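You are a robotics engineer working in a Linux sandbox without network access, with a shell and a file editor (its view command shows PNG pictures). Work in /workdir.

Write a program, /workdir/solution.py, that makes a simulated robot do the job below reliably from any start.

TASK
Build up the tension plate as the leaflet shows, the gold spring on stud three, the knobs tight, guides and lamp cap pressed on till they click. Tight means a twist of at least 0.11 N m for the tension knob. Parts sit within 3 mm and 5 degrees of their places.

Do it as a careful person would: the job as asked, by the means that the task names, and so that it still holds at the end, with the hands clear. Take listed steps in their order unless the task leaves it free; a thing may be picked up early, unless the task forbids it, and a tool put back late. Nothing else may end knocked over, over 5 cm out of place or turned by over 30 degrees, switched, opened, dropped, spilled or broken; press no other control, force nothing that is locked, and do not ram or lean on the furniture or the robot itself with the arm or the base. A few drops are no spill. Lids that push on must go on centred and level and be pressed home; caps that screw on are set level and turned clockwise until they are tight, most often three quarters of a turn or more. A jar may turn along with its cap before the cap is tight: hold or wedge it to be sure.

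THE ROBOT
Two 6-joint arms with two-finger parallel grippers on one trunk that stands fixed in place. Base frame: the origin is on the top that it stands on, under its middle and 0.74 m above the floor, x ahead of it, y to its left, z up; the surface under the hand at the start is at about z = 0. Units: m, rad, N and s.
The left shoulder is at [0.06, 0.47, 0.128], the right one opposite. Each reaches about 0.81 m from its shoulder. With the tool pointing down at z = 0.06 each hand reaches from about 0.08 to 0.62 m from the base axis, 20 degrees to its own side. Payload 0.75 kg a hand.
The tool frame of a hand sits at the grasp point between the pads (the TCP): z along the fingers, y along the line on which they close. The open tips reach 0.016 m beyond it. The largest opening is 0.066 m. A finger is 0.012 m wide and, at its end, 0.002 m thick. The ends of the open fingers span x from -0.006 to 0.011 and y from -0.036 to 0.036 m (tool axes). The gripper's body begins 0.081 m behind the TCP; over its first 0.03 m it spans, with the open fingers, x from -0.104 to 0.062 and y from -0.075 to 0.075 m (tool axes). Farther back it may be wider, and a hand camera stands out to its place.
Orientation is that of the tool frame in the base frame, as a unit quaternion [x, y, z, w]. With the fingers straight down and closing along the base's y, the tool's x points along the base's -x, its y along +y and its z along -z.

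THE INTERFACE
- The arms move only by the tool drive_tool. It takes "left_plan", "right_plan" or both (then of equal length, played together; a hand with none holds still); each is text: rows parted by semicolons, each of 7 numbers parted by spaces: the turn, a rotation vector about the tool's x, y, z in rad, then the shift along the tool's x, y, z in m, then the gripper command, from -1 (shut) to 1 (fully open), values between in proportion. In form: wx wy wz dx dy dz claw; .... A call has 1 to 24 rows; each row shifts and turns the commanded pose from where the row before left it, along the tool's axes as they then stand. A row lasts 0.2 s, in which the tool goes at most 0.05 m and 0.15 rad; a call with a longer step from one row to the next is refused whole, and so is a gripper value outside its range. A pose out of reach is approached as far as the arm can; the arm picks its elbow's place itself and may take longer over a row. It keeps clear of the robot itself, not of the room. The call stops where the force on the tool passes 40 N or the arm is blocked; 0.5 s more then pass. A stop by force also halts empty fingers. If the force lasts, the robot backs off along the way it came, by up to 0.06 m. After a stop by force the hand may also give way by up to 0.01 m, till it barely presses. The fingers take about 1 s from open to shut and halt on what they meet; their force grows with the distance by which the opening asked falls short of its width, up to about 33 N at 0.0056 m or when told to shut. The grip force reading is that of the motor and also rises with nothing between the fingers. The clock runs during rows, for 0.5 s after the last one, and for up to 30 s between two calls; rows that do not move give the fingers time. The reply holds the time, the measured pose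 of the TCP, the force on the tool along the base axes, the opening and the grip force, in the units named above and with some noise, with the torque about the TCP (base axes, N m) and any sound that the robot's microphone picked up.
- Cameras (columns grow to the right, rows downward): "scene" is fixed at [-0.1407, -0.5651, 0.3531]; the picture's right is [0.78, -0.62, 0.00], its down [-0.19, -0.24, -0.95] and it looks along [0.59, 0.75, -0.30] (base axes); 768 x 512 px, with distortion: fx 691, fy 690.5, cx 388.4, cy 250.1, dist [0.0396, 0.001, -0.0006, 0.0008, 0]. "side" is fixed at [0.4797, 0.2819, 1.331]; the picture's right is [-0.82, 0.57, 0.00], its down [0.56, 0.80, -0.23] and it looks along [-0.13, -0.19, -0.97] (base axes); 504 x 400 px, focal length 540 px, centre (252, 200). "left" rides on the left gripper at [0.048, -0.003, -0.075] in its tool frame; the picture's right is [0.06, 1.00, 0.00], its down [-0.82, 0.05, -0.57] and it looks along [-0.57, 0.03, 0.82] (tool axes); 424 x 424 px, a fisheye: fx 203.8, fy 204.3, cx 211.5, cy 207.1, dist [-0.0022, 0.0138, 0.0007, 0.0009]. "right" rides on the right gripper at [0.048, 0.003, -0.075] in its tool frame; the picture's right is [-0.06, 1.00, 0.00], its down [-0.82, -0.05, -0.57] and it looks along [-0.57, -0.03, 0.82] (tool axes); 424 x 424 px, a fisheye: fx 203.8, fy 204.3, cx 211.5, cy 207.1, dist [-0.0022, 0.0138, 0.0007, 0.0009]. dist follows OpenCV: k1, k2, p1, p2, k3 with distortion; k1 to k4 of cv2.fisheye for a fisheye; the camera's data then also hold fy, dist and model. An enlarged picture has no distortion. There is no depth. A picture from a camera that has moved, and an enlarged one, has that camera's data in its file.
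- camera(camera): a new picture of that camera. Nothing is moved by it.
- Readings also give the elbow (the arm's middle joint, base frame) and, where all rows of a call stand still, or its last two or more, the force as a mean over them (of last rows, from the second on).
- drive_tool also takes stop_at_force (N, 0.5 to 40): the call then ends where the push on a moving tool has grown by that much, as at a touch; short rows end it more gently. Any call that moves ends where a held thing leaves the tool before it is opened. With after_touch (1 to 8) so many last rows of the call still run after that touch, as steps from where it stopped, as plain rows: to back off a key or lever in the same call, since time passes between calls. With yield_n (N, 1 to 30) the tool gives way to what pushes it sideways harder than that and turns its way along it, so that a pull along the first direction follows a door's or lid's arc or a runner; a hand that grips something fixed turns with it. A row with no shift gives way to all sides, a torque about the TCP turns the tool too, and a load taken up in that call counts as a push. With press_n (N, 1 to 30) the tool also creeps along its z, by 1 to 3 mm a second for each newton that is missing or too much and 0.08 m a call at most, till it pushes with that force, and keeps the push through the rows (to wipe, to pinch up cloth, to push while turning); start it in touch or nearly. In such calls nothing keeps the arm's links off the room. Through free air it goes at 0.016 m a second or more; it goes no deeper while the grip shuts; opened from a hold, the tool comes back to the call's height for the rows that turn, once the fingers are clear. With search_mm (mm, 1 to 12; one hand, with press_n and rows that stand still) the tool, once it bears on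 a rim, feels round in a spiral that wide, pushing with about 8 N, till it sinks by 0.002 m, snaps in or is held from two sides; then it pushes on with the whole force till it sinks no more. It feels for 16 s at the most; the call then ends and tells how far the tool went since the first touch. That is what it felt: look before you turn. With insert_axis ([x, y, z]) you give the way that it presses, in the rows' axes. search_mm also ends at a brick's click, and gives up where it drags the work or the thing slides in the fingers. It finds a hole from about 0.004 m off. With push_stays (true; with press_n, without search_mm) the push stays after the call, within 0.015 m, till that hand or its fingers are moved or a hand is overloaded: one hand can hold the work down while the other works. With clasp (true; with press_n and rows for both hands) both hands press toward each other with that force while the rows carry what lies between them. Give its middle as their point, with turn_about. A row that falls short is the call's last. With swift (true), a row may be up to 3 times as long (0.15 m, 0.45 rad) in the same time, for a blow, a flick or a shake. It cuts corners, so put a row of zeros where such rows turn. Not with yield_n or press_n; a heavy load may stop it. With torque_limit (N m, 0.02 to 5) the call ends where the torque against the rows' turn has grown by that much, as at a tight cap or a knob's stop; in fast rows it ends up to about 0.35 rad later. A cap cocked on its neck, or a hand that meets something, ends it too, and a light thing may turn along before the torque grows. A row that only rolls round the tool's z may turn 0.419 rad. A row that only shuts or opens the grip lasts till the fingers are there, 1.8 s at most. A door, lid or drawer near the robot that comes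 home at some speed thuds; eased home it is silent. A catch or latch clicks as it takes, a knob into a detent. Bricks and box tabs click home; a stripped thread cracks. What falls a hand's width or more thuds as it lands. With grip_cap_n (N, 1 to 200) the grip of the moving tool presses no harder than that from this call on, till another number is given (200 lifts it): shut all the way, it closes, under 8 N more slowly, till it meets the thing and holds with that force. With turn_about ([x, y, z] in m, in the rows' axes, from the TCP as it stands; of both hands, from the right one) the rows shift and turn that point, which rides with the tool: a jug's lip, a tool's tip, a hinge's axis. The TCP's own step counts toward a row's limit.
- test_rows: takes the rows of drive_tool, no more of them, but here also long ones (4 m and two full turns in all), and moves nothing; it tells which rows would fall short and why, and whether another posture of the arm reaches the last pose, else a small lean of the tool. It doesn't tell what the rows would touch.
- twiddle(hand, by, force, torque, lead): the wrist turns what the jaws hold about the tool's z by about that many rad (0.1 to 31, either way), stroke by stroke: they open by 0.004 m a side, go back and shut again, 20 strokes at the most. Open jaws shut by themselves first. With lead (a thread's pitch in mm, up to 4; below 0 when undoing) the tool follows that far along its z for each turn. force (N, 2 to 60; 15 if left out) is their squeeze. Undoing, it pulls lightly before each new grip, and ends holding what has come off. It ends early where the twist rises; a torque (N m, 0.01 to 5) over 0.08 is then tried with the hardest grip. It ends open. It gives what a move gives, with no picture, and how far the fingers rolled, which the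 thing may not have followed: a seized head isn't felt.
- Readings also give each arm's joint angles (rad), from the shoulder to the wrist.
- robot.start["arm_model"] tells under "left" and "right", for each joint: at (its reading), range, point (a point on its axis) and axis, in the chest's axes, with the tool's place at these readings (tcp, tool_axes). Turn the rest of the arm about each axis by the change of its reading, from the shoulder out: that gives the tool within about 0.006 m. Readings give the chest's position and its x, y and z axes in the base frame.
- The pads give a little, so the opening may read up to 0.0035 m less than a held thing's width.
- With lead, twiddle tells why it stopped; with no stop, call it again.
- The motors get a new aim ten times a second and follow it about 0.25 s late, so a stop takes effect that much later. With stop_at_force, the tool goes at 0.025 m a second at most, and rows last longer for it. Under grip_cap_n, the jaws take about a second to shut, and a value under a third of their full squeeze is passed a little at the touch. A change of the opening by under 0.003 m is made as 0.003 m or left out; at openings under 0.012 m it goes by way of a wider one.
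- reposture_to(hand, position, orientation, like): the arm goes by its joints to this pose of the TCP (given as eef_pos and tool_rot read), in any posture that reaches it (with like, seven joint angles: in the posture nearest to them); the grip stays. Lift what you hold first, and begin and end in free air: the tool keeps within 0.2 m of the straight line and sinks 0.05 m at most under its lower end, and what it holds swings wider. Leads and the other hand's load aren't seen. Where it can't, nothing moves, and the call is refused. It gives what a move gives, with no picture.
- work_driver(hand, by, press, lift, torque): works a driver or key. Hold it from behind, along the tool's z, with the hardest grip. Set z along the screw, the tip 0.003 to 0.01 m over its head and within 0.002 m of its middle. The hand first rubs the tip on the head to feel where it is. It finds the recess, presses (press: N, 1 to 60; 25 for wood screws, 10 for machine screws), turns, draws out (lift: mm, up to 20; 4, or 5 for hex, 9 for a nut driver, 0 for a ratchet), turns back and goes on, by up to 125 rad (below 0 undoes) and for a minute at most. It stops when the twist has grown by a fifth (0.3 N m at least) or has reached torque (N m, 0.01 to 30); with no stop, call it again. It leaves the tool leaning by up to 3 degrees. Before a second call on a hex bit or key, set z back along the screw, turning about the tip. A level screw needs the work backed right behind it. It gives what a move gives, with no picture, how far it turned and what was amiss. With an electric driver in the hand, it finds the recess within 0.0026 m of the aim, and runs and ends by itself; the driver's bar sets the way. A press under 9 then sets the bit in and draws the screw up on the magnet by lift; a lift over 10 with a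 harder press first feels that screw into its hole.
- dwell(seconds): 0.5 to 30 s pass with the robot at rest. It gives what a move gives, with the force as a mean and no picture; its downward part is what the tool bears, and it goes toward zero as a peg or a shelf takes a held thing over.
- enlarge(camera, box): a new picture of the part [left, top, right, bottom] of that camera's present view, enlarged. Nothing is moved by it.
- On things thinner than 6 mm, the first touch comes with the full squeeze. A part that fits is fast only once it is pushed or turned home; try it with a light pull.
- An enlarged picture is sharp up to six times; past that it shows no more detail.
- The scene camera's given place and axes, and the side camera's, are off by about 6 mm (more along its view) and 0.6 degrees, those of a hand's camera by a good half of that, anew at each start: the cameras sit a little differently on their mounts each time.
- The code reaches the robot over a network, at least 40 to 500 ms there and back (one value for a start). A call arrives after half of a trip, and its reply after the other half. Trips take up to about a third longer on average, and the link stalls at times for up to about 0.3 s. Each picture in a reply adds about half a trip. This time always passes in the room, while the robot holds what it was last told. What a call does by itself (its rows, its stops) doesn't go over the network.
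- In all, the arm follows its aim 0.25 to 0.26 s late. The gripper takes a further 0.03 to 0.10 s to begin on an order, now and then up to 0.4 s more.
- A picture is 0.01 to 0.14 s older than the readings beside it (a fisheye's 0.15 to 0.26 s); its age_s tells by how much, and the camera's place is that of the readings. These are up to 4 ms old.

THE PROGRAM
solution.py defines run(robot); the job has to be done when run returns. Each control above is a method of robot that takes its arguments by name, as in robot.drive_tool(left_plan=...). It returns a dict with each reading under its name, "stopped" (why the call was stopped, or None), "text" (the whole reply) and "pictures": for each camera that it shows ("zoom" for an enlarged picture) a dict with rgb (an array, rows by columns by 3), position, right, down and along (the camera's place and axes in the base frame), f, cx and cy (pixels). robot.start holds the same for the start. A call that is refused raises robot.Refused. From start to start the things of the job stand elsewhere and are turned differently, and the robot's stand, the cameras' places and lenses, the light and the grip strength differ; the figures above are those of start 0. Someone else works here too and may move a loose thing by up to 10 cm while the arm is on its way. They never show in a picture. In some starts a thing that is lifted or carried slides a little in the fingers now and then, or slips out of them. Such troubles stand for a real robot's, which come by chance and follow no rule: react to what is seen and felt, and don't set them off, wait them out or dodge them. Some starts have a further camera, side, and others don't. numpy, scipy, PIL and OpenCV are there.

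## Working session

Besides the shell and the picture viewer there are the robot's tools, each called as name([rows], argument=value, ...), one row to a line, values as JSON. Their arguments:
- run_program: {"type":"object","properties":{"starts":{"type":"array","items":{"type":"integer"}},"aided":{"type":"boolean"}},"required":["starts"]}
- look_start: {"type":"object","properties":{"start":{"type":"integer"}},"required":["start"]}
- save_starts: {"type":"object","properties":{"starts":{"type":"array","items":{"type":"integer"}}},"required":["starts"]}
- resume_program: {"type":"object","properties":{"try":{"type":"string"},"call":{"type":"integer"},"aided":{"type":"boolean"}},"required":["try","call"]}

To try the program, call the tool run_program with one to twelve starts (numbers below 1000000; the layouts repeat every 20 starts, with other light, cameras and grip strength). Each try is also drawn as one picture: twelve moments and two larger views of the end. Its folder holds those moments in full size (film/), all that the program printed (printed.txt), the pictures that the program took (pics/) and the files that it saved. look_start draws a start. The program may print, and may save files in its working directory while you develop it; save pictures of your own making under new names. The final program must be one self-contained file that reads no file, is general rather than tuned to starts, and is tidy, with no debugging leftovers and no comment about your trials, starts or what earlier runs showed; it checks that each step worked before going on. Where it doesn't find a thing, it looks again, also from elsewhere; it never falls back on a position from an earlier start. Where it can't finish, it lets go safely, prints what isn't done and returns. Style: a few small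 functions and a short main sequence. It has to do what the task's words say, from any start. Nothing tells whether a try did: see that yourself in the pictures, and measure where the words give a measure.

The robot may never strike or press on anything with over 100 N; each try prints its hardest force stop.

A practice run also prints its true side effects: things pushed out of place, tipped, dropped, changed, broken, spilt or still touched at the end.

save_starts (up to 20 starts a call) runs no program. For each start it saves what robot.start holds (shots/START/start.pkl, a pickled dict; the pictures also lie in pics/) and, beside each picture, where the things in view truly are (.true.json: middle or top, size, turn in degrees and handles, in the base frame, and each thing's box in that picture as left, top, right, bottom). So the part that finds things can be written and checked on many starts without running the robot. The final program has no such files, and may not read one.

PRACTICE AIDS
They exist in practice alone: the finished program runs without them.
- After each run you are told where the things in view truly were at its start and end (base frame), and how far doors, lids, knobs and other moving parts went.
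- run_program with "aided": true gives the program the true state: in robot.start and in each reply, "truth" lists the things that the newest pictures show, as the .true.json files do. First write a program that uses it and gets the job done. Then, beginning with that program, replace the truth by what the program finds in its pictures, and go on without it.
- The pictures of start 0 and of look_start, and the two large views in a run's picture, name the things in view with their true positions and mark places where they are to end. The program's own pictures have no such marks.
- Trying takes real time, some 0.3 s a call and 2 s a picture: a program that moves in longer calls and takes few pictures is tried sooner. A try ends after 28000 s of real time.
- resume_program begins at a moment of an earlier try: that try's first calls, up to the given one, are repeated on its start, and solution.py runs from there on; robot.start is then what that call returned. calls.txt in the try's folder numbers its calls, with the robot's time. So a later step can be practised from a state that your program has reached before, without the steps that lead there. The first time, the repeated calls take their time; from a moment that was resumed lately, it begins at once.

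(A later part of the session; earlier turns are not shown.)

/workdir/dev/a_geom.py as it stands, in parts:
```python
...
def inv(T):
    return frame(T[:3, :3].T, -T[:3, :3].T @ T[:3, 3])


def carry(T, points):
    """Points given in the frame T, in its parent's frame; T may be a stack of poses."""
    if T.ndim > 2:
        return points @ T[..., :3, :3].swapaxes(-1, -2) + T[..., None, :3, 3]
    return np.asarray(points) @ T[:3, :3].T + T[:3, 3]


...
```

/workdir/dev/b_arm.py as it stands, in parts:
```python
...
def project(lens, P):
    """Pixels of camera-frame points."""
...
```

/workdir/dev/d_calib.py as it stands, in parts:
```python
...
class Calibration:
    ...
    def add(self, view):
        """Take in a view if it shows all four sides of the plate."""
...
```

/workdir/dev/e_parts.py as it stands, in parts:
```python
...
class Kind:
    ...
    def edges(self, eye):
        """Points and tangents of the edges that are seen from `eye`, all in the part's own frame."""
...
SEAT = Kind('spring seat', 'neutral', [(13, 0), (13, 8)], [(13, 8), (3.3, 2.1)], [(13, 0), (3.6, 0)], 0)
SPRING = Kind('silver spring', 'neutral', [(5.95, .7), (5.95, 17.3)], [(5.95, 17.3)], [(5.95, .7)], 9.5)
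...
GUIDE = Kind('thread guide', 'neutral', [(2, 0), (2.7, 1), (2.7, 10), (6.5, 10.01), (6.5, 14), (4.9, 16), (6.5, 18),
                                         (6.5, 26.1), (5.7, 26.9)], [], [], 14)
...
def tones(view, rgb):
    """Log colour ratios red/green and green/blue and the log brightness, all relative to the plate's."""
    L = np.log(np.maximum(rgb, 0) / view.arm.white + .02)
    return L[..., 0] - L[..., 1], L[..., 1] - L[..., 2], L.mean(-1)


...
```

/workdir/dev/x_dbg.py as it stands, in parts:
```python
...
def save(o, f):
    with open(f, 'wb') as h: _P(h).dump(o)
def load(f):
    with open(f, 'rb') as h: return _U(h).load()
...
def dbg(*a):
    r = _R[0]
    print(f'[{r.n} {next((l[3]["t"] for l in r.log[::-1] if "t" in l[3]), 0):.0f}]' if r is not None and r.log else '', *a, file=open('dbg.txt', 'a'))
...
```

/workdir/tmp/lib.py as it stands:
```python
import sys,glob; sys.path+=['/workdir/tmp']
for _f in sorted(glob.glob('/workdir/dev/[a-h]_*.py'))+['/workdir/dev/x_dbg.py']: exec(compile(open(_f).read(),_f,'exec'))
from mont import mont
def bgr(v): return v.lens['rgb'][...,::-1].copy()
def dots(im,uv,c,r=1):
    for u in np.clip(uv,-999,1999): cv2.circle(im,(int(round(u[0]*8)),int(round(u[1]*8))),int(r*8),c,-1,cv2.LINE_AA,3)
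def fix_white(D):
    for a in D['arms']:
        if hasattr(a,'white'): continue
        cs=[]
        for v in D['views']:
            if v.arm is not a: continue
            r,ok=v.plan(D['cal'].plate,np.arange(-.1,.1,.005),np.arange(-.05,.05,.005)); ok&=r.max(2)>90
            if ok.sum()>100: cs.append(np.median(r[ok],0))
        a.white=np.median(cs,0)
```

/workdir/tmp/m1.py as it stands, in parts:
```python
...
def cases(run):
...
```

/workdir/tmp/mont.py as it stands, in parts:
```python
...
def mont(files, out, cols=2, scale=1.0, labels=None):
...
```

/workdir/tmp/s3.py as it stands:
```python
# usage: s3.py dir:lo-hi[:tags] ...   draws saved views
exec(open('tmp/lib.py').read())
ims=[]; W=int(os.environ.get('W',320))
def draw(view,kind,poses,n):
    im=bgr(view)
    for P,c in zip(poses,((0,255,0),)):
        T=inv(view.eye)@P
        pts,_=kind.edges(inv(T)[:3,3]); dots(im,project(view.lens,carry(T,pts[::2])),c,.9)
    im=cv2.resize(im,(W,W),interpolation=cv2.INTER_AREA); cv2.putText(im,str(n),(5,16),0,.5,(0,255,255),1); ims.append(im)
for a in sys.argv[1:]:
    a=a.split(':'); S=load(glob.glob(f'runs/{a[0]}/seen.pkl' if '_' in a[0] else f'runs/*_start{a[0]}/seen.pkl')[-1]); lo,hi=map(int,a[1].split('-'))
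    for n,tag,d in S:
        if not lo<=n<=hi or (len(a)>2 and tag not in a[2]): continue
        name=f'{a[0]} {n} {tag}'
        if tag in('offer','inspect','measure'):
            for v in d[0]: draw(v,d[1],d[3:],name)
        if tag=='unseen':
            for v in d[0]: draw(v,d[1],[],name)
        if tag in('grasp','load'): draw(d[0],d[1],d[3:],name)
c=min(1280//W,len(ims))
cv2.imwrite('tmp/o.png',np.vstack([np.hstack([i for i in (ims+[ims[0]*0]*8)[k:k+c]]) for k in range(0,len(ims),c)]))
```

```bash
cd /workdir && grep -n -E "TROUBLE|measured|not seen" runs/030_start1{07,10,12,01}/dbg.txt | grep -A3 TROUBLE | cut -c1-210 | head -70
```

```text
runs/030_start107/dbg.txt:41:[200 493] TROUBLE felt washer on stud 3 a part slipped out of the left hand
runs/030_start107/dbg.txt:48:[227 566] not seen felt washer [234.39  24.19   9.03] [None, None]
runs/030_start107/dbg.txt:50:[262 639] measured felt washer spot [299.16 365.18  20.  ] foot [299.58 365.33  22.09] axis [-0.    0.01  1.  ] [0.29]
runs/030_start107/dbg.txt:52:[297 714] measured felt washer spot [299.4  363.82  20.  ] foot [299.67 364.92  21.71] axis [-0. -0.  1.] [0.26]
--
runs/030_start107/dbg.txt:55:[332 786] TROUBLE felt washer on stud 3 no felt washer was found
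runs/030_start107/dbg.txt:61:[382 899] measured felt washer spot [298.38 366.04  20.  ] foot [299.59 364.86  22.19] axis [0.01 0.01 1.  ] [0.25]
runs/030_start107/dbg.txt:63:[417 974] measured felt washer spot [299.43 363.49  20.  ] foot [299.45 364.19  22.35] axis [0.   0.01 1.  ] [0.34]
runs/030_start107/dbg.txt:73:[442 1032]    search [ 0.19  0.99 -5.95] ['the left tool went since the first touch: [-0.0009, 0.0016, -0.0031]', 'stopped in row 8 (left hand): it sank and bears again, or is held 
--
runs/030_start107/dbg.txt:141:[622 1374] TROUBLE spring seat on stud 2 a part slipped out of the left hand
runs/030_start107/dbg.txt:146:[642 1425] measured spring seat spot [438.43 406.49  20.  ] foot [430.14 407.04  27.24] axis [ 0. -0.  1.] [0.83 0.73]
runs/030_start107/dbg.txt:161:[711 1560] measured spring seat spot [431.46 334.36  20.  ] foot [428.29 333.12  24.68] axis [ 0. -0.  1.] [0.25 0.25]
runs/030_start107/dbg.txt:163:[746 1635] not seen spring seat [295.17  25.5   20.  ] [None, None]
--
runs/030_start107/dbg.txt:183:[872 1954] TROUBLE spring seat on stud 3 no spring seat was found
runs/030_start107/dbg.txt:189:[922 2066] measured spring seat spot [431.95 334.34  20.  ] foot [428.5  333.04  25.03] axis [-0.   -0.03  1.  ] [0.26 0.25]
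runs/030_start107/dbg.txt:191:[957 2140] not seen spring seat [295.48  25.36  20.  ] [None, None]
runs/030_start107/dbg.txt:192:[963 2158] not seen spring seat [346.   -58.05  20.  ] ['silver spring', 'silver spring']
--
runs/030_start107/dbg.txt:211:[1083 2458] TROUBLE spring seat on stud 3 no spring seat was found
runs/030_start107/dbg.txt:217:[1133 2570] measured spring seat spot [431.95 334.16  20.  ] foot [428.5  333.19  24.83] axis [0. 0. 1.] [0.24 0.23]
runs/030_start107/dbg.txt:219:[1168 2645] not seen spring seat [295.84  25.37  20.  ] [None, None]
runs/030_start107/dbg.txt:220:[1174 2663] not seen spring seat [347.25 -57.43  20.  ] ['silver spring', 'silver spring']
--
runs/030_start107/dbg.txt:239:[1294 2963] TROUBLE spring seat on stud 3 no spring seat was found
runs/030_start107/dbg.txt:245:[1344 3074] measured spring seat spot [431.95 334.03  20.  ] foot [428.17 332.97  24.41] axis [ 0.01 -0.01  1.  ] [0.27 0.24]
runs/030_start107/dbg.txt:246:[1350 3091] not seen spring seat [ 236.8 -337.5   20. ] [None, None]
runs/030_start107/dbg.txt:248:[1385 3163] not seen spring seat [345.59 -58.3   20.  ] ['silver spring', 'silver spring']
--
runs/030_start107/dbg.txt:268:[1512 3485] TROUBLE spring seat on stud 3 no spring seat was found
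runs/030_start107/dbg.txt:274:[1562 3597] measured spring seat spot [432.18 334.06  20.  ] foot [428.3  333.1   24.52] axis [-0.01  0.    1.  ] [0.25 0.23]
runs/030_start107/dbg.txt:276:[1597 3672] not seen spring seat [301.8   31.85  20.  ] [None, None]
runs/030_start107/dbg.txt:277:[1602 3683] measured spring seat spot [432.87 333.76  20.  ] foot [427.93 333.1   23.63] axis [-0.01  0.01  1.  ] [0.24 0.22]
--
runs/030_start107/dbg.txt:297:[1728 3999] TROUBLE spring seat on stud 3 no spring seat was found
runs/030_start107/dbg.txt:303:[1778 4112] measured spring seat spot [431.78 334.36  20.  ] foot [427.96 333.4   23.57] axis [-0.   -0.01  1.  ] [0.26 0.2 ]
runs/030_start107/dbg.txt:305:[1812 4183] not seen spring seat [346.1  -58.97  20.  ] ['silver spring', 'silver spring']
runs/030_start107/dbg.txt:306:[1818 4200] not seen spring seat [435.57 162.7   20.  ] ['thread guide', 'thread guide']
--
runs/030_start107/dbg.txt:325:[1937 4496] TROUBLE spring seat on stud 3 no spring seat was found
runs/030_start107/dbg.txt:331:[1987 4608] measured spring seat spot [431.83 334.7   20.  ] foot [428.34 332.89  23.22] axis [-0.02 -0.    1.  ] [0.21 0.27]
runs/030_start107/dbg.txt:332:[1993 4625] not seen spring seat [ 237.22 -339.2    20.  ] [None, None]
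runs/030_start107/dbg.txt:334:[2029 4702] not seen spring seat [295.46  25.68  20.  ] [None, None]
--
runs/030_start107/dbg.txt:355:[2160 5031] TROUBLE spring seat on stud 3 no spring seat was found
runs/030_start107/dbg.txt:361:[2210 5144] measured spring seat spot [431.75 334.54  20.  ] foot [428.36 332.94  24.65] axis [-0.01  0.    1.  ] [0.23 0.26]
runs/030_start107/dbg.txt:362:[2216 5161] not seen spring seat [ 237.18 -337.85   20.  ] [None, None]
runs/030_start107/dbg.txt:364:[2252 5237] not seen spring seat [295.37  25.45  20.  ] [None, None]
--
runs/030_start107/dbg.txt:384:[2378 5556] TROUBLE spring seat on stud 3 no spring seat was found
runs/030_start110/dbg.txt:3:[88 251] measured felt washer spot [261.8  170.48  20.  ] foot [261.5  168.51  26.85] axis [ 0. -0.  1.] [0.85]
runs/030_start110/dbg.txt:13:[112 306]    search [  0.08   0.75 -39.16] ['the left tool went since the first touch: [-0.0013, 0.0013, -0.0393]', 'stopped in row 8 (left hand): it sank and bears again, or is hel
runs/030_start110/dbg.txt:19:[134 358] measured felt washer spot [261.34 229.48  20.  ] foot [260.02 231.45  26.72] axis [ 0. -0.  1.] [0.82]
--
runs/030_start110/dbg.txt:71:[272 646] TROUBLE tension disc on stud 2 a part slipped out of the left hand
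runs/030_start110/dbg.txt:76:[291 699] measured tension disc spot [327.85 295.69  20.  ] foot [326.7  295.9   26.94] axis [ 0. -0.  1.] [0.77 0.12]
runs/030_start110/dbg.txt:86:[315 748]    search [ -0.14   1.65 -10.09] ['the left tool went since the first touch: [-0.0001, 0.0032, -0.0096]', 'stopped in row 8 (left hand): it sank and bears again, or is hel
runs/030_start110/dbg.txt:93:[366 859] measured tension disc spot [324.92 208.32  20.  ] foot [323.62 208.57  18.12] axis [-0.   -0.01  1.  ] [0.69 0.08]
runs/030_start110/dbg.txt:98:[373 871] TROUBLE tension disc on stud 3 something stands in the way of the fingers beside the tension disc
runs/030_start110/dbg.txt:103:[392 918] measured tension disc spot [323.62 208.55  22.12] foot [323.92 208.39  17.61] axis [-0.  0.  1.] [0.7  0.09]
runs/030_start110/dbg.txt:108:[398 928] TROUBLE tension disc on stud 3 something stands in the way of the fingers beside the tension disc
runs/030_start110/dbg.txt:121:[418 997] TROUBLE tension disc on stud 3 the plate can not be found again
runs/030_start110/dbg.txt:134:[439 1070] TROUBLE tension disc on stud 3 the plate can not be found again
runs/030_start110/dbg.txt:147:[461 1148] TROUBLE tension disc on stud 3 the plate can not be found again
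runs/030_start110/dbg.txt:160:[483 1227] TROUBLE tension disc on stud 3 the plate can not be found again
runs/030_start110/dbg.txt:173:[505 1305] TROUBLE tension disc on stud 3 the plate can not be found again
runs/030_start110/dbg.txt:186:[527 1383] TROUBLE tension disc on stud 3 the plate can not be found again
runs/030_start112/dbg.txt:3:[92 242] measured felt washer spot [268.4  266.98  20.  ] foot [268.23 267.2   24.63] axis [ 0.01 -0.    1.  ] [0.81]
runs/030_start112/dbg.txt:17:[133 301] measured felt washer spot [265.4  330.98  20.  ] foot [264.7  330.54  25.13] axis [ 0.   -0.01  1.  ] [0.83]
```

```bash
cd /workdir && grep -n -E "TROUBLE|measured|not seen" runs/030_start1{12,01}/dbg.txt | cut -c1-170 | sed -n '2,8p;38,48p'; W=320 python3 tmp/s3.py 107:260-263:measure 107:710-712:measure 110:365-367:measure 112:230-250:measure 101:570-640:measure
```

```text
runs/030_start112/dbg.txt:17:[133 301] measured felt washer spot [265.4  330.98  20.  ] foot [264.7  330.54  25.13] axis [ 0.   -0.01  1.  ] [0.83]
runs/030_start112/dbg.txt:23:[144 320] TROUBLE felt washer on stud 2 a part slipped out of the left hand
runs/030_start112/dbg.txt:27:[162 363] measured felt washer spot [263.63 389.51  20.  ] foot [262.1  393.04  24.94] axis [ 0.   -0.01  1.  ] [0.76]
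runs/030_start112/dbg.txt:41:[232 479] measured felt washer spot [272.06 296.98  20.  ] foot [272.55 297.56  15.53] axis [ 0.01 -0.    1.  ] [0.76]
runs/030_start112/dbg.txt:46:[241 491] TROUBLE felt washer on stud 3 something stands in the way of the fingers beside the felt washer
runs/030_start112/dbg.txt:51:[261 538] measured felt washer spot [272.57 297.56  17.53] foot [271.51 297.22  15.25] axis [ 0. -0.  1.] [0.73]
runs/030_start112/dbg.txt:56:[268 548] TROUBLE felt washer on stud 3 something stands in the way of the fingers beside the felt washer
runs/030_start101/dbg.txt:157:[525 1172] measured silver spring spot [ 351.72 -212.55   20.  ] foot [ 351.88 -216.31   22.56] axis [-0.02 -0.03  1.  ] [0.58 0.22]
runs/030_start101/dbg.txt:165:[550 1242] measured silver spring spot [289.56   4.35  14.4 ] foot [288.01   4.23   6.77] axis [-0.01  0.01  1.  ] [0.73 0.29]
runs/030_start101/dbg.txt:171:[562 1265] TROUBLE silver spring on stud 2 a part slipped out of the left hand
runs/030_start101/dbg.txt:176:[583 1321] not seen silver spring [ 293.39 -205.27   20.  ] [None, None]
runs/030_start101/dbg.txt:178:[619 1403] measured silver spring spot [276.52  21.89  20.  ] foot [279.14  19.2   -0.06] axis [0.01 0.01 1.  ] [0.33 0.34]
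runs/030_start101/dbg.txt:182:[628 1420] TROUBLE silver spring on stud 2 the fingers missed the silver spring
runs/030_start101/dbg.txt:188:[678 1541] measured silver spring spot [280.84  23.22  20.  ] foot [278.01  22.76   3.36] axis [-0.    0.03  1.  ] [0.35 0.38]
runs/030_start101/dbg.txt:192:[687 1558] TROUBLE silver spring on stud 2 the fingers missed the silver spring
runs/030_start101/dbg.txt:197:[708 1616] not seen silver spring [457.69 -57.08  20.  ] [None, None]
runs/030_start101/dbg.txt:199:[744 1697] measured silver spring spot [279.48  29.21  20.  ] foot [279.25  25.41   0.9 ] axis [-0.  0.  1.] [0.3  0.38]
runs/030_start101/dbg.txt:203:[753 1714] TROUBLE silver spring on stud 2 the fingers missed the silver spring
```

View /workdir/tmp/o.png

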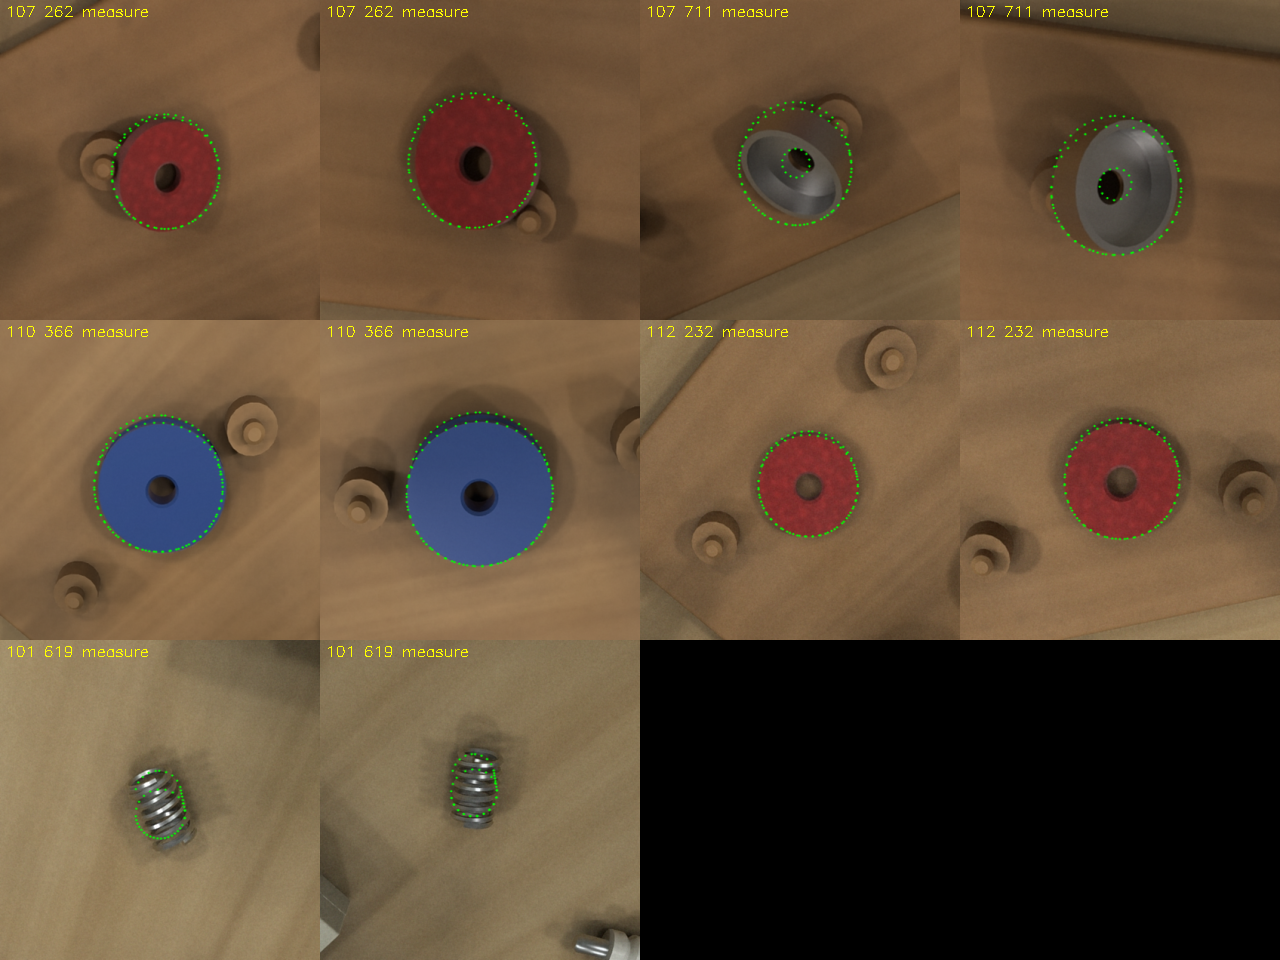

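```bash
cd /workdir && cat > tmp/c3.py <<'E'
exec(open('tmp/lib.py').read())
ims=[]
for run in sys.argv[1:]:
    S=load(f'runs/{run}/seen.pkl')
    got=set()
    for n,tag,d in S:
        if tag=='inspect' and d[1] in (SEAT,SPRING,GUIDE) and d[1].name not in got:
            got.add(d[1].name)
            v=d[0][0]
            a,b,l=tones(v,cv2.GaussianBlur(v.rgb,(0,0),1.5))
            im=cv2.resize(bgr(v),(212,212),interpolation=cv2.INTER_AREA)
            f=lambda x,s: cv2.resize(cv2.applyColorMap(np.clip(128+x*128/s,0,255).astype(np.uint8),cv2.COLORMAP_JET),(212,212),interpolation=cv2.INTER_AREA)
            ims+= [im,f(a+b,.3)]
mont(ims,'tmp/o.png',6,1.0)
E
python3 tmp/c3.py 030_start102 030_start104 030_start113 030_start117 030_start106
```

```text
(no output)
```

View /workdir/tmp/o.png

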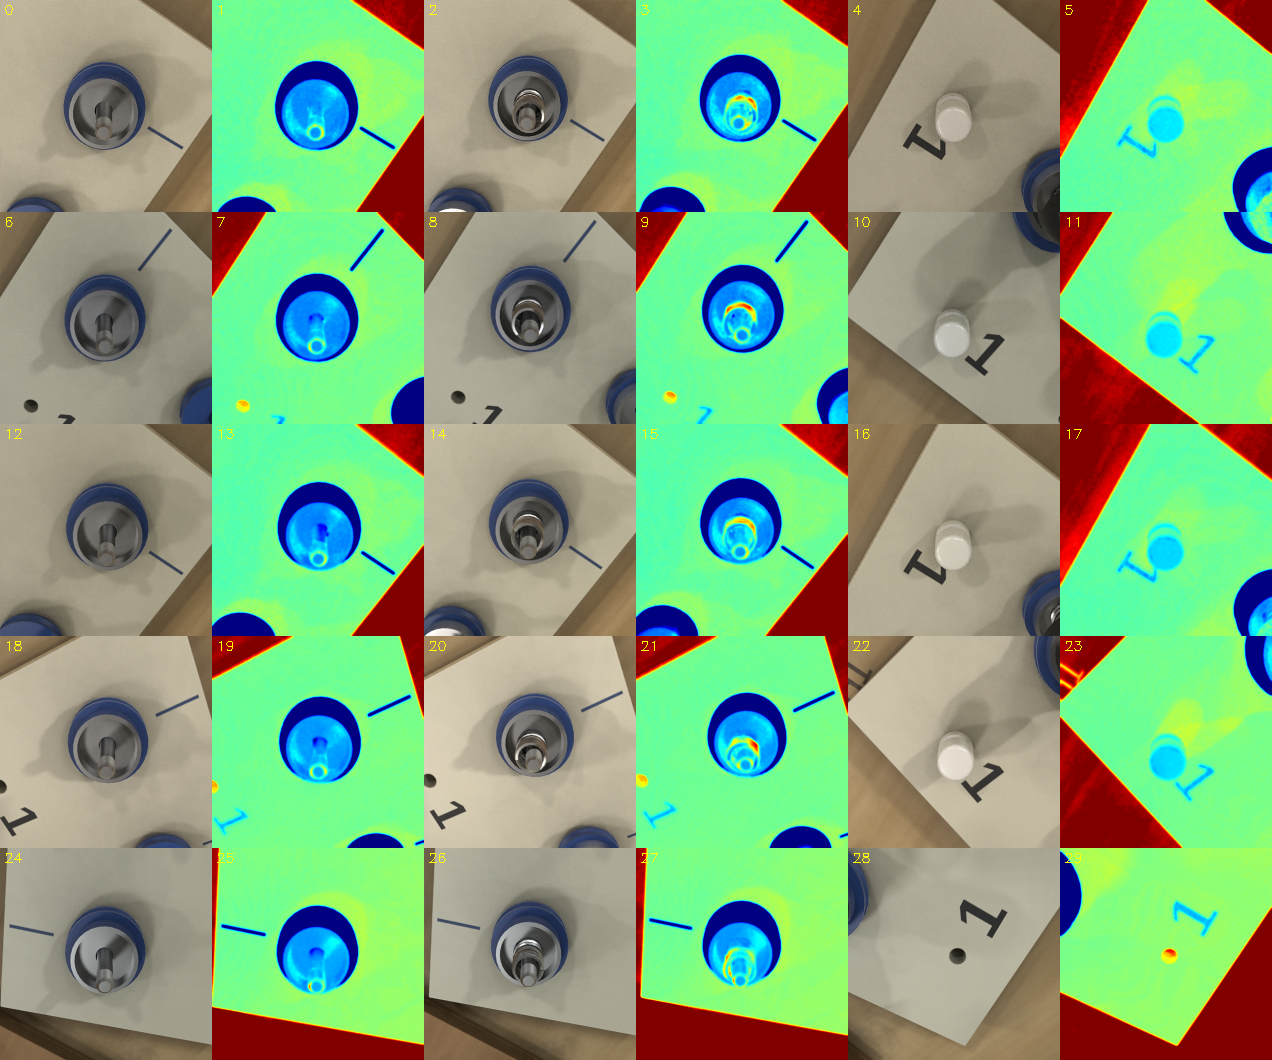

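```bash
cd /workdir && cat > tmp/c4.py <<'E'
exec(open('tmp/lib.py').read())
from collections import defaultdict
st=defaultdict(list); cases=[]
def inside(view,kind,pose):
    T=inv(view.eye)@pose
    uv=project(view.lens,carry(T,kind.edges(inv(T)[:3,3])[0]))
    m=cv2.fillConvexPoly(np.zeros(view.rgb.shape[:2],np.uint8),cv2.convexHull(uv.astype(np.int32)),1)
    m=cv2.erode(m,np.ones((7,7)))>0
    a,b,l=tones(view,view.rgb[m])
    return np.median(a),np.median(b),np.median(a+b),np.median(l),np.subtract(*np.percentile(l,[85,15]))
for run in sorted(glob.glob('runs/0[23][0-9]_*/seen.pkl')):
    try: S=load(run)
    except Exception as e: print(run,e); continue
    for n,tag,d in S:
        if tag=='measure' and len(d)==4 and hasattr(d[0][0].arm,'white'):
            if run.startswith('runs/030_start107') and n>700: continue
            cases.append((run,n,d))
            for v in d[0]: st[d[1].name].append(inside(v,d[1],d[3]))
for k,v in st.items():
    v=np.array(v); print(k,len(v))
    for nm,c in zip('a b a+b light spread'.split(),v.T): print('   ',nm,np.percentile(c,[0,2,10,50,90,98,100]))
save(cases,'tmp/cases.pkl')
t=time.time()
for i in range(50): GUIDE.edges(np.array([.05,.02,.1]))
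print((time.time()-t)/50, len(cases))
E
python3 tmp/c4.py
```

```text
felt washer 116
    a [0.9  0.92 0.92 0.94 0.96 0.97 0.98]
    b [-0.11 -0.11 -0.1  -0.09 -0.08 -0.07 -0.06]
    a+b [0.81 0.81 0.83 0.84 0.87 0.89 0.9 ]
    light [-1.15 -1.08 -0.99 -0.84 -0.71 -0.64 -0.62]
    spread [0.07 0.08 0.09 0.1  0.13 0.14 0.15]
tension disc 76
    a [-0.4  -0.39 -0.38 -0.35 -0.28 -0.25 -0.24]
    b [-0.67 -0.66 -0.65 -0.64 -0.58 -0.56 -0.55]
    a+b [-1.06 -1.06 -1.03 -0.99 -0.86 -0.81 -0.79]
    light [-0.96 -0.95 -0.87 -0.73 -0.6  -0.55 -0.51]
    spread [0.03 0.04 0.05 0.1  0.21 0.26 0.28]
spring seat 62
    a [-0.03 -0.03 -0.03 -0.03 -0.02 -0.02 -0.02]
    b [-0.12 -0.11 -0.11 -0.1  -0.09 -0.08 -0.08]
    a+b [-0.15 -0.14 -0.14 -0.12 -0.11 -0.11 -0.11]
    light [-0.85 -0.82 -0.72 -0.58 -0.38 -0.21 -0.18]
    spread [0.23 0.23 0.25 0.41 0.59 0.95 0.99]
silver spring 72
    a [0.02 0.02 0.03 0.07 0.12 0.17 0.19]
    b [-0.03 -0.03 -0.02  0.02  0.1   0.18  0.2 ]
    a+b [-0.   -0.    0.    0.08  0.21  0.35  0.4 ]
    light [-1.22 -1.09 -1.03 -0.87 -0.61 -0.57 -0.52]
    spread [0.49 0.49 0.56 0.93 1.44 1.73 1.81]
tension knob 72
    a [-0.03 -0.03 -0.02 -0.02 -0.01 -0.    0.  ]
    b [-0.12 -0.12 -0.1  -0.09 -0.08 -0.08 -0.07]
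    a+b [-0.14 -0.14 -0.13 -0.12 -0.1  -0.09 -0.07]
    light [-1.65 -1.62 -1.51 -1.23 -1.   -0.92 -0.83]
    spread [0.14 0.2  0.33 0.48 0.66 0.74 0.76]
thread guide 74
    a [-0.01 -0.01 -0.01 -0.01 -0.    0.    0.01]
    b [-0.06 -0.06 -0.06 -0.05 -0.04 -0.03 -0.03]
    a+b [-0.07 -0.07 -0.07 -0.06 -0.04 -0.03 -0.02]
    light [-0.38 -0.31 -0.19 -0.06  0.07  0.18  0.3 ]
    spread [0.29 0.44 0.6  0.74 0.93 1.   1.08]
lamp cap 20
    a [-1.16 -1.14 -1.05 -0.96 -0.92 -0.85 -0.83]
    b [0.66 0.66 0.67 0.69 0.73 0.79 0.8 ]
    a+b [-0.35 -0.35 -0.32 -0.28 -0.27 -0.23 -0.21]
    light [-1.17 -1.16 -1.13 -0.85 -0.7  -0.68 -0.67]
    spread [0.23 0.23 0.26 0.31 1.07 1.27 1.28]
gold spring 14
    a [0.35 0.35 0.35 0.37 0.38 0.38 0.38]
    b [1.17 1.17 1.18 1.29 1.39 1.4  1.4 ]
    a+b [1.56 1.56 1.58 1.66 1.76 1.77 1.77]
    light [-1.73 -1.72 -1.68 -1.57 -1.38 -1.34 -1.33]
    spread [0.85 0.86 0.88 0.98 1.32 1.48 1.51]
0.0012721872329711913 253
```

```bash
cd /workdir && python3 - <<'E'
import glob,re,numpy as np
from collections import defaultdict
sh=defaultdict(list)
for f in sorted(glob.glob('runs/0[23]*/dbg.txt')):
    if f<'runs/027': continue
    for l in open(f):
        m=re.match(r'\[(\d+) \d+\]\s+load (.*?) \[(.*?)\] change \[(.*?)\] ([\d.]+) ([\d.]+)',l)
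        if m:
            c=np.array(m[4].split(),float); sh[m[2]].append(float(m[5]))
            if np.abs(c[:3]).max()>1.6 or np.abs(c[3:]).max()>2.5 or float(m[5])<.3: print(f[5:-8],l.strip()[:170])
for k,v in sh.items(): print(k,len(v),np.percentile(v,[0,5,25,50,100]))
E
```

```text
028_start4 [120 337]    load thread guide [ 6.31 -0.12 28.21] change [-1.61 -0.12 -0.5   0.16  1.55 -0.  ] 0.35 0.0121
028_start7 [229 534]    load thread guide [ 0.77  0.84 28.77] change [-0.17  0.84  0.36  0.63 -0.07  0.  ] 0.1 0.0
029_start16 [545 1129]    load thread guide [ 4.47 -0.82 29.21] change [-0.16 -0.99 -0.18  0.11 -0.24 -0.  ] 0.25 0.0114
029_start9 [488 981]    load thread guide [ 2.5  -0.28 11.03] change [-0.2  -0.56  0.46  0.59  0.14 -0.  ] 0.27 0.0046
029_start9 [580 1153]    load lamp cap [3.87 0.31 7.83] change [ 1.99  0.31  0.48  0.01  0.32 -0.  ] 0.62 0.0172
030_start101 [403 896]    load spring seat [ 3.67  0.25 15.03] change [ 1.62  0.25  0.32  0.1   0.38 -0.  ] 0.71 0.0241
030_start101 [1038 2426]    load silver spring [ 3.43 -0.04  9.55] change [-1.32 -0.04  2.57  0.25  0.3   0.  ] 0.25 0.0108
030_start102 [371 683]    load tension disc [ 5.3  -0.09 16.58] change [-0.7   0.05 -2.06  0.53 -1.15 -0.  ] 0.72 0.0293
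030_start102 [1159 2209]    load thread guide [ 4.3  -1.76 11.75] change [-0.34 -1.76  0.8   0.08  0.17 -0.  ] 0.26 0.0046
030_start102 [1162 2218]    load thread guide [ 4.45 -1.24 11.94] change [ 0.19  0.53 -0.15  0.66  0.3   0.  ] 0.23 0.0046
030_start102 [1395 2647]    load thread guide [ 3.79 -0.45 10.62] change [-0.84 -0.45  1.9  -0.1   0.12 -0.  ] 0.23 0.0046
030_start104 [397 822]    load spring seat [ 5.37 -0.22 17.51] change [-0.84 -0.12 -1.76  0.09  0.3  -0.  ] 0.55 0.0238
030_start106 [1182 2569]    load thread guide [ 0.45  0.27 14.14] change [-0.66  0.82  2.53  0.47 -0.17  0.  ] 0.28 0.0042
030_start106 [1270 2732]    load thread guide [ 3.45 -2.09 10.85] change [-0.45 -2.09  0.57 -0.68 -0.22  0.  ] 0.19 0.0046
030_start113 [386 684]    load spring seat [ 4.74  0.04 17.34] change [-0.8   0.07 -1.61  0.64  0.56 -0.  ] 0.65 0.0238
030_start113 [539 948]    load silver spring [ 0.51 -0.05 27.5 ] change [-2.6   0.18 -0.03 -0.    0.09  0.  ] 0.29 0.0109
030_start113 [1017 1924]    load thread guide [ 2.05 -1.28  9.84] change [-0.6  -1.28  1.11  0.51  0.1   0.  ] 0.23 0.0046
030_start113 [1108 2076]    load thread guide [ 2.62 -1.58  9.82] change [-1.05 -1.58  1.79  1.11  0.21  0.  ] 0.26 0.0046
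030_start113 [1199 2234]    load thread guide [ 2.64  0.08 13.3 ] change [-0.8   0.08  1.13  0.57 -0.34  0.  ] 0.21 0.0046
030_start113 [1241 2338]    load thread guide [ 3.81 -1.87 11.89] change [ 0.08 -1.87 -0.18  0.01 -0.19 -0.  ] 0.22 0.0046
030_start113 [1282 2438]    load thread guide [ 3.72 -0.37 10.18] change [-0.11 -0.14  0.26  0.98  0.09 -0.  ] 0.25 0.0046
030_start114 [367 672]    load tension disc [ 4.33  0.36 15.07] change [-0.58  0.09 -0.71 -0.04 -0.11 -0.  ] 0.26 0.0296
030_start114 [385 710]    load tension disc [ 4.16  0.27 15.17] change [ 0.17 -0.09 -0.1  -1.28 -0.76 -0.  ] 0.24 0.0296
030_start114 [845 1566]    load tension knob [ 2.27  0.3  19.11] change [ 2.02  0.3   0.46  0.55 -0.43 -0.  ] 0.73 0.0223
030_start114 [1331 2600]    load thread guide [ 3.56  0.46 29.43] change [-0.46  0.46 -0.12  0.1   0.6   0.  ] 0.29 0.0114
030_start114 [1338 2613]    load thread guide [ 3.9   1.01 29.46] change [-0.35  0.54 -0.02  0.33  0.42  0.  ] 0.18 0.0114
030_start114 [1463 2895]    load thread guide [ 5.13  1.12 28.09] change [-0.31  0.72  0.03  0.64  0.29  0.  ] 0.26 0.0114
030_start117 [506 945]    load silver spring [ 1.88  0.79 24.09] change [ 2.22  0.79  0.65  0.72 -0.48  0.  ] 0.62 0.0114
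030_start117 [572 1090]    load gold spring [ 2.42  1.11 25.34] change [-2.07  1.11 -0.41  0.45  0.98  0.  ] 0.82 0.0114
030_start117 [1165 2451]    load thread guide [ 0.93  1.08 28.22] change [ 3.01 -0.16  1.76  0.    0.06 -0.  ] 0.26 0.0114
030_start117 [1201 2534]    load thread guide [ 3.4   0.89 30.53] change [-3.43  0.45 -1.58  1.15  2.5  -0.  ] 0.59 0.0114
030_start117 [1266 2680]    load thread guide [2.17 0.51 9.9 ] change [-0.69 -0.06  1.45 -0.26 -0.1   0.  ] 0.28 0.0048
thread guide 132 [0.1  0.23 0.39 0.55 0.93]
felt washer 82 [0.35   0.7005 0.76   0.79   0.91  ]
tension disc 68 [0.24   0.597  0.6775 0.72   0.8   ]
spring seat 60 [0.55   0.6495 0.69   0.755  0.89  ]
silver spring 54 [0.25   0.3265 0.57   0.635  0.86  ]
tension knob 59 [0.43  0.565 0.66  0.72  0.8  ]
lamp cap 24 [0.48   0.506  0.6825 0.715  0.82  ]
gold spring 13 [0.42  0.504 0.6   0.66  0.82 ]
```

```bash
cd /workdir && W=320 python3 tmp/s3.py 102:1159-1159:load 106:1182-1182:load 106:1270-1270:load 113:1199-1199:load 114:367-367:load 114:385-385:load 114:1331-1331:load 114:1338-1338:load 117:1165-1165:load 117:1201-1201:load 113:539-539:load 117:506-506:load
```

```text
(no output)
```

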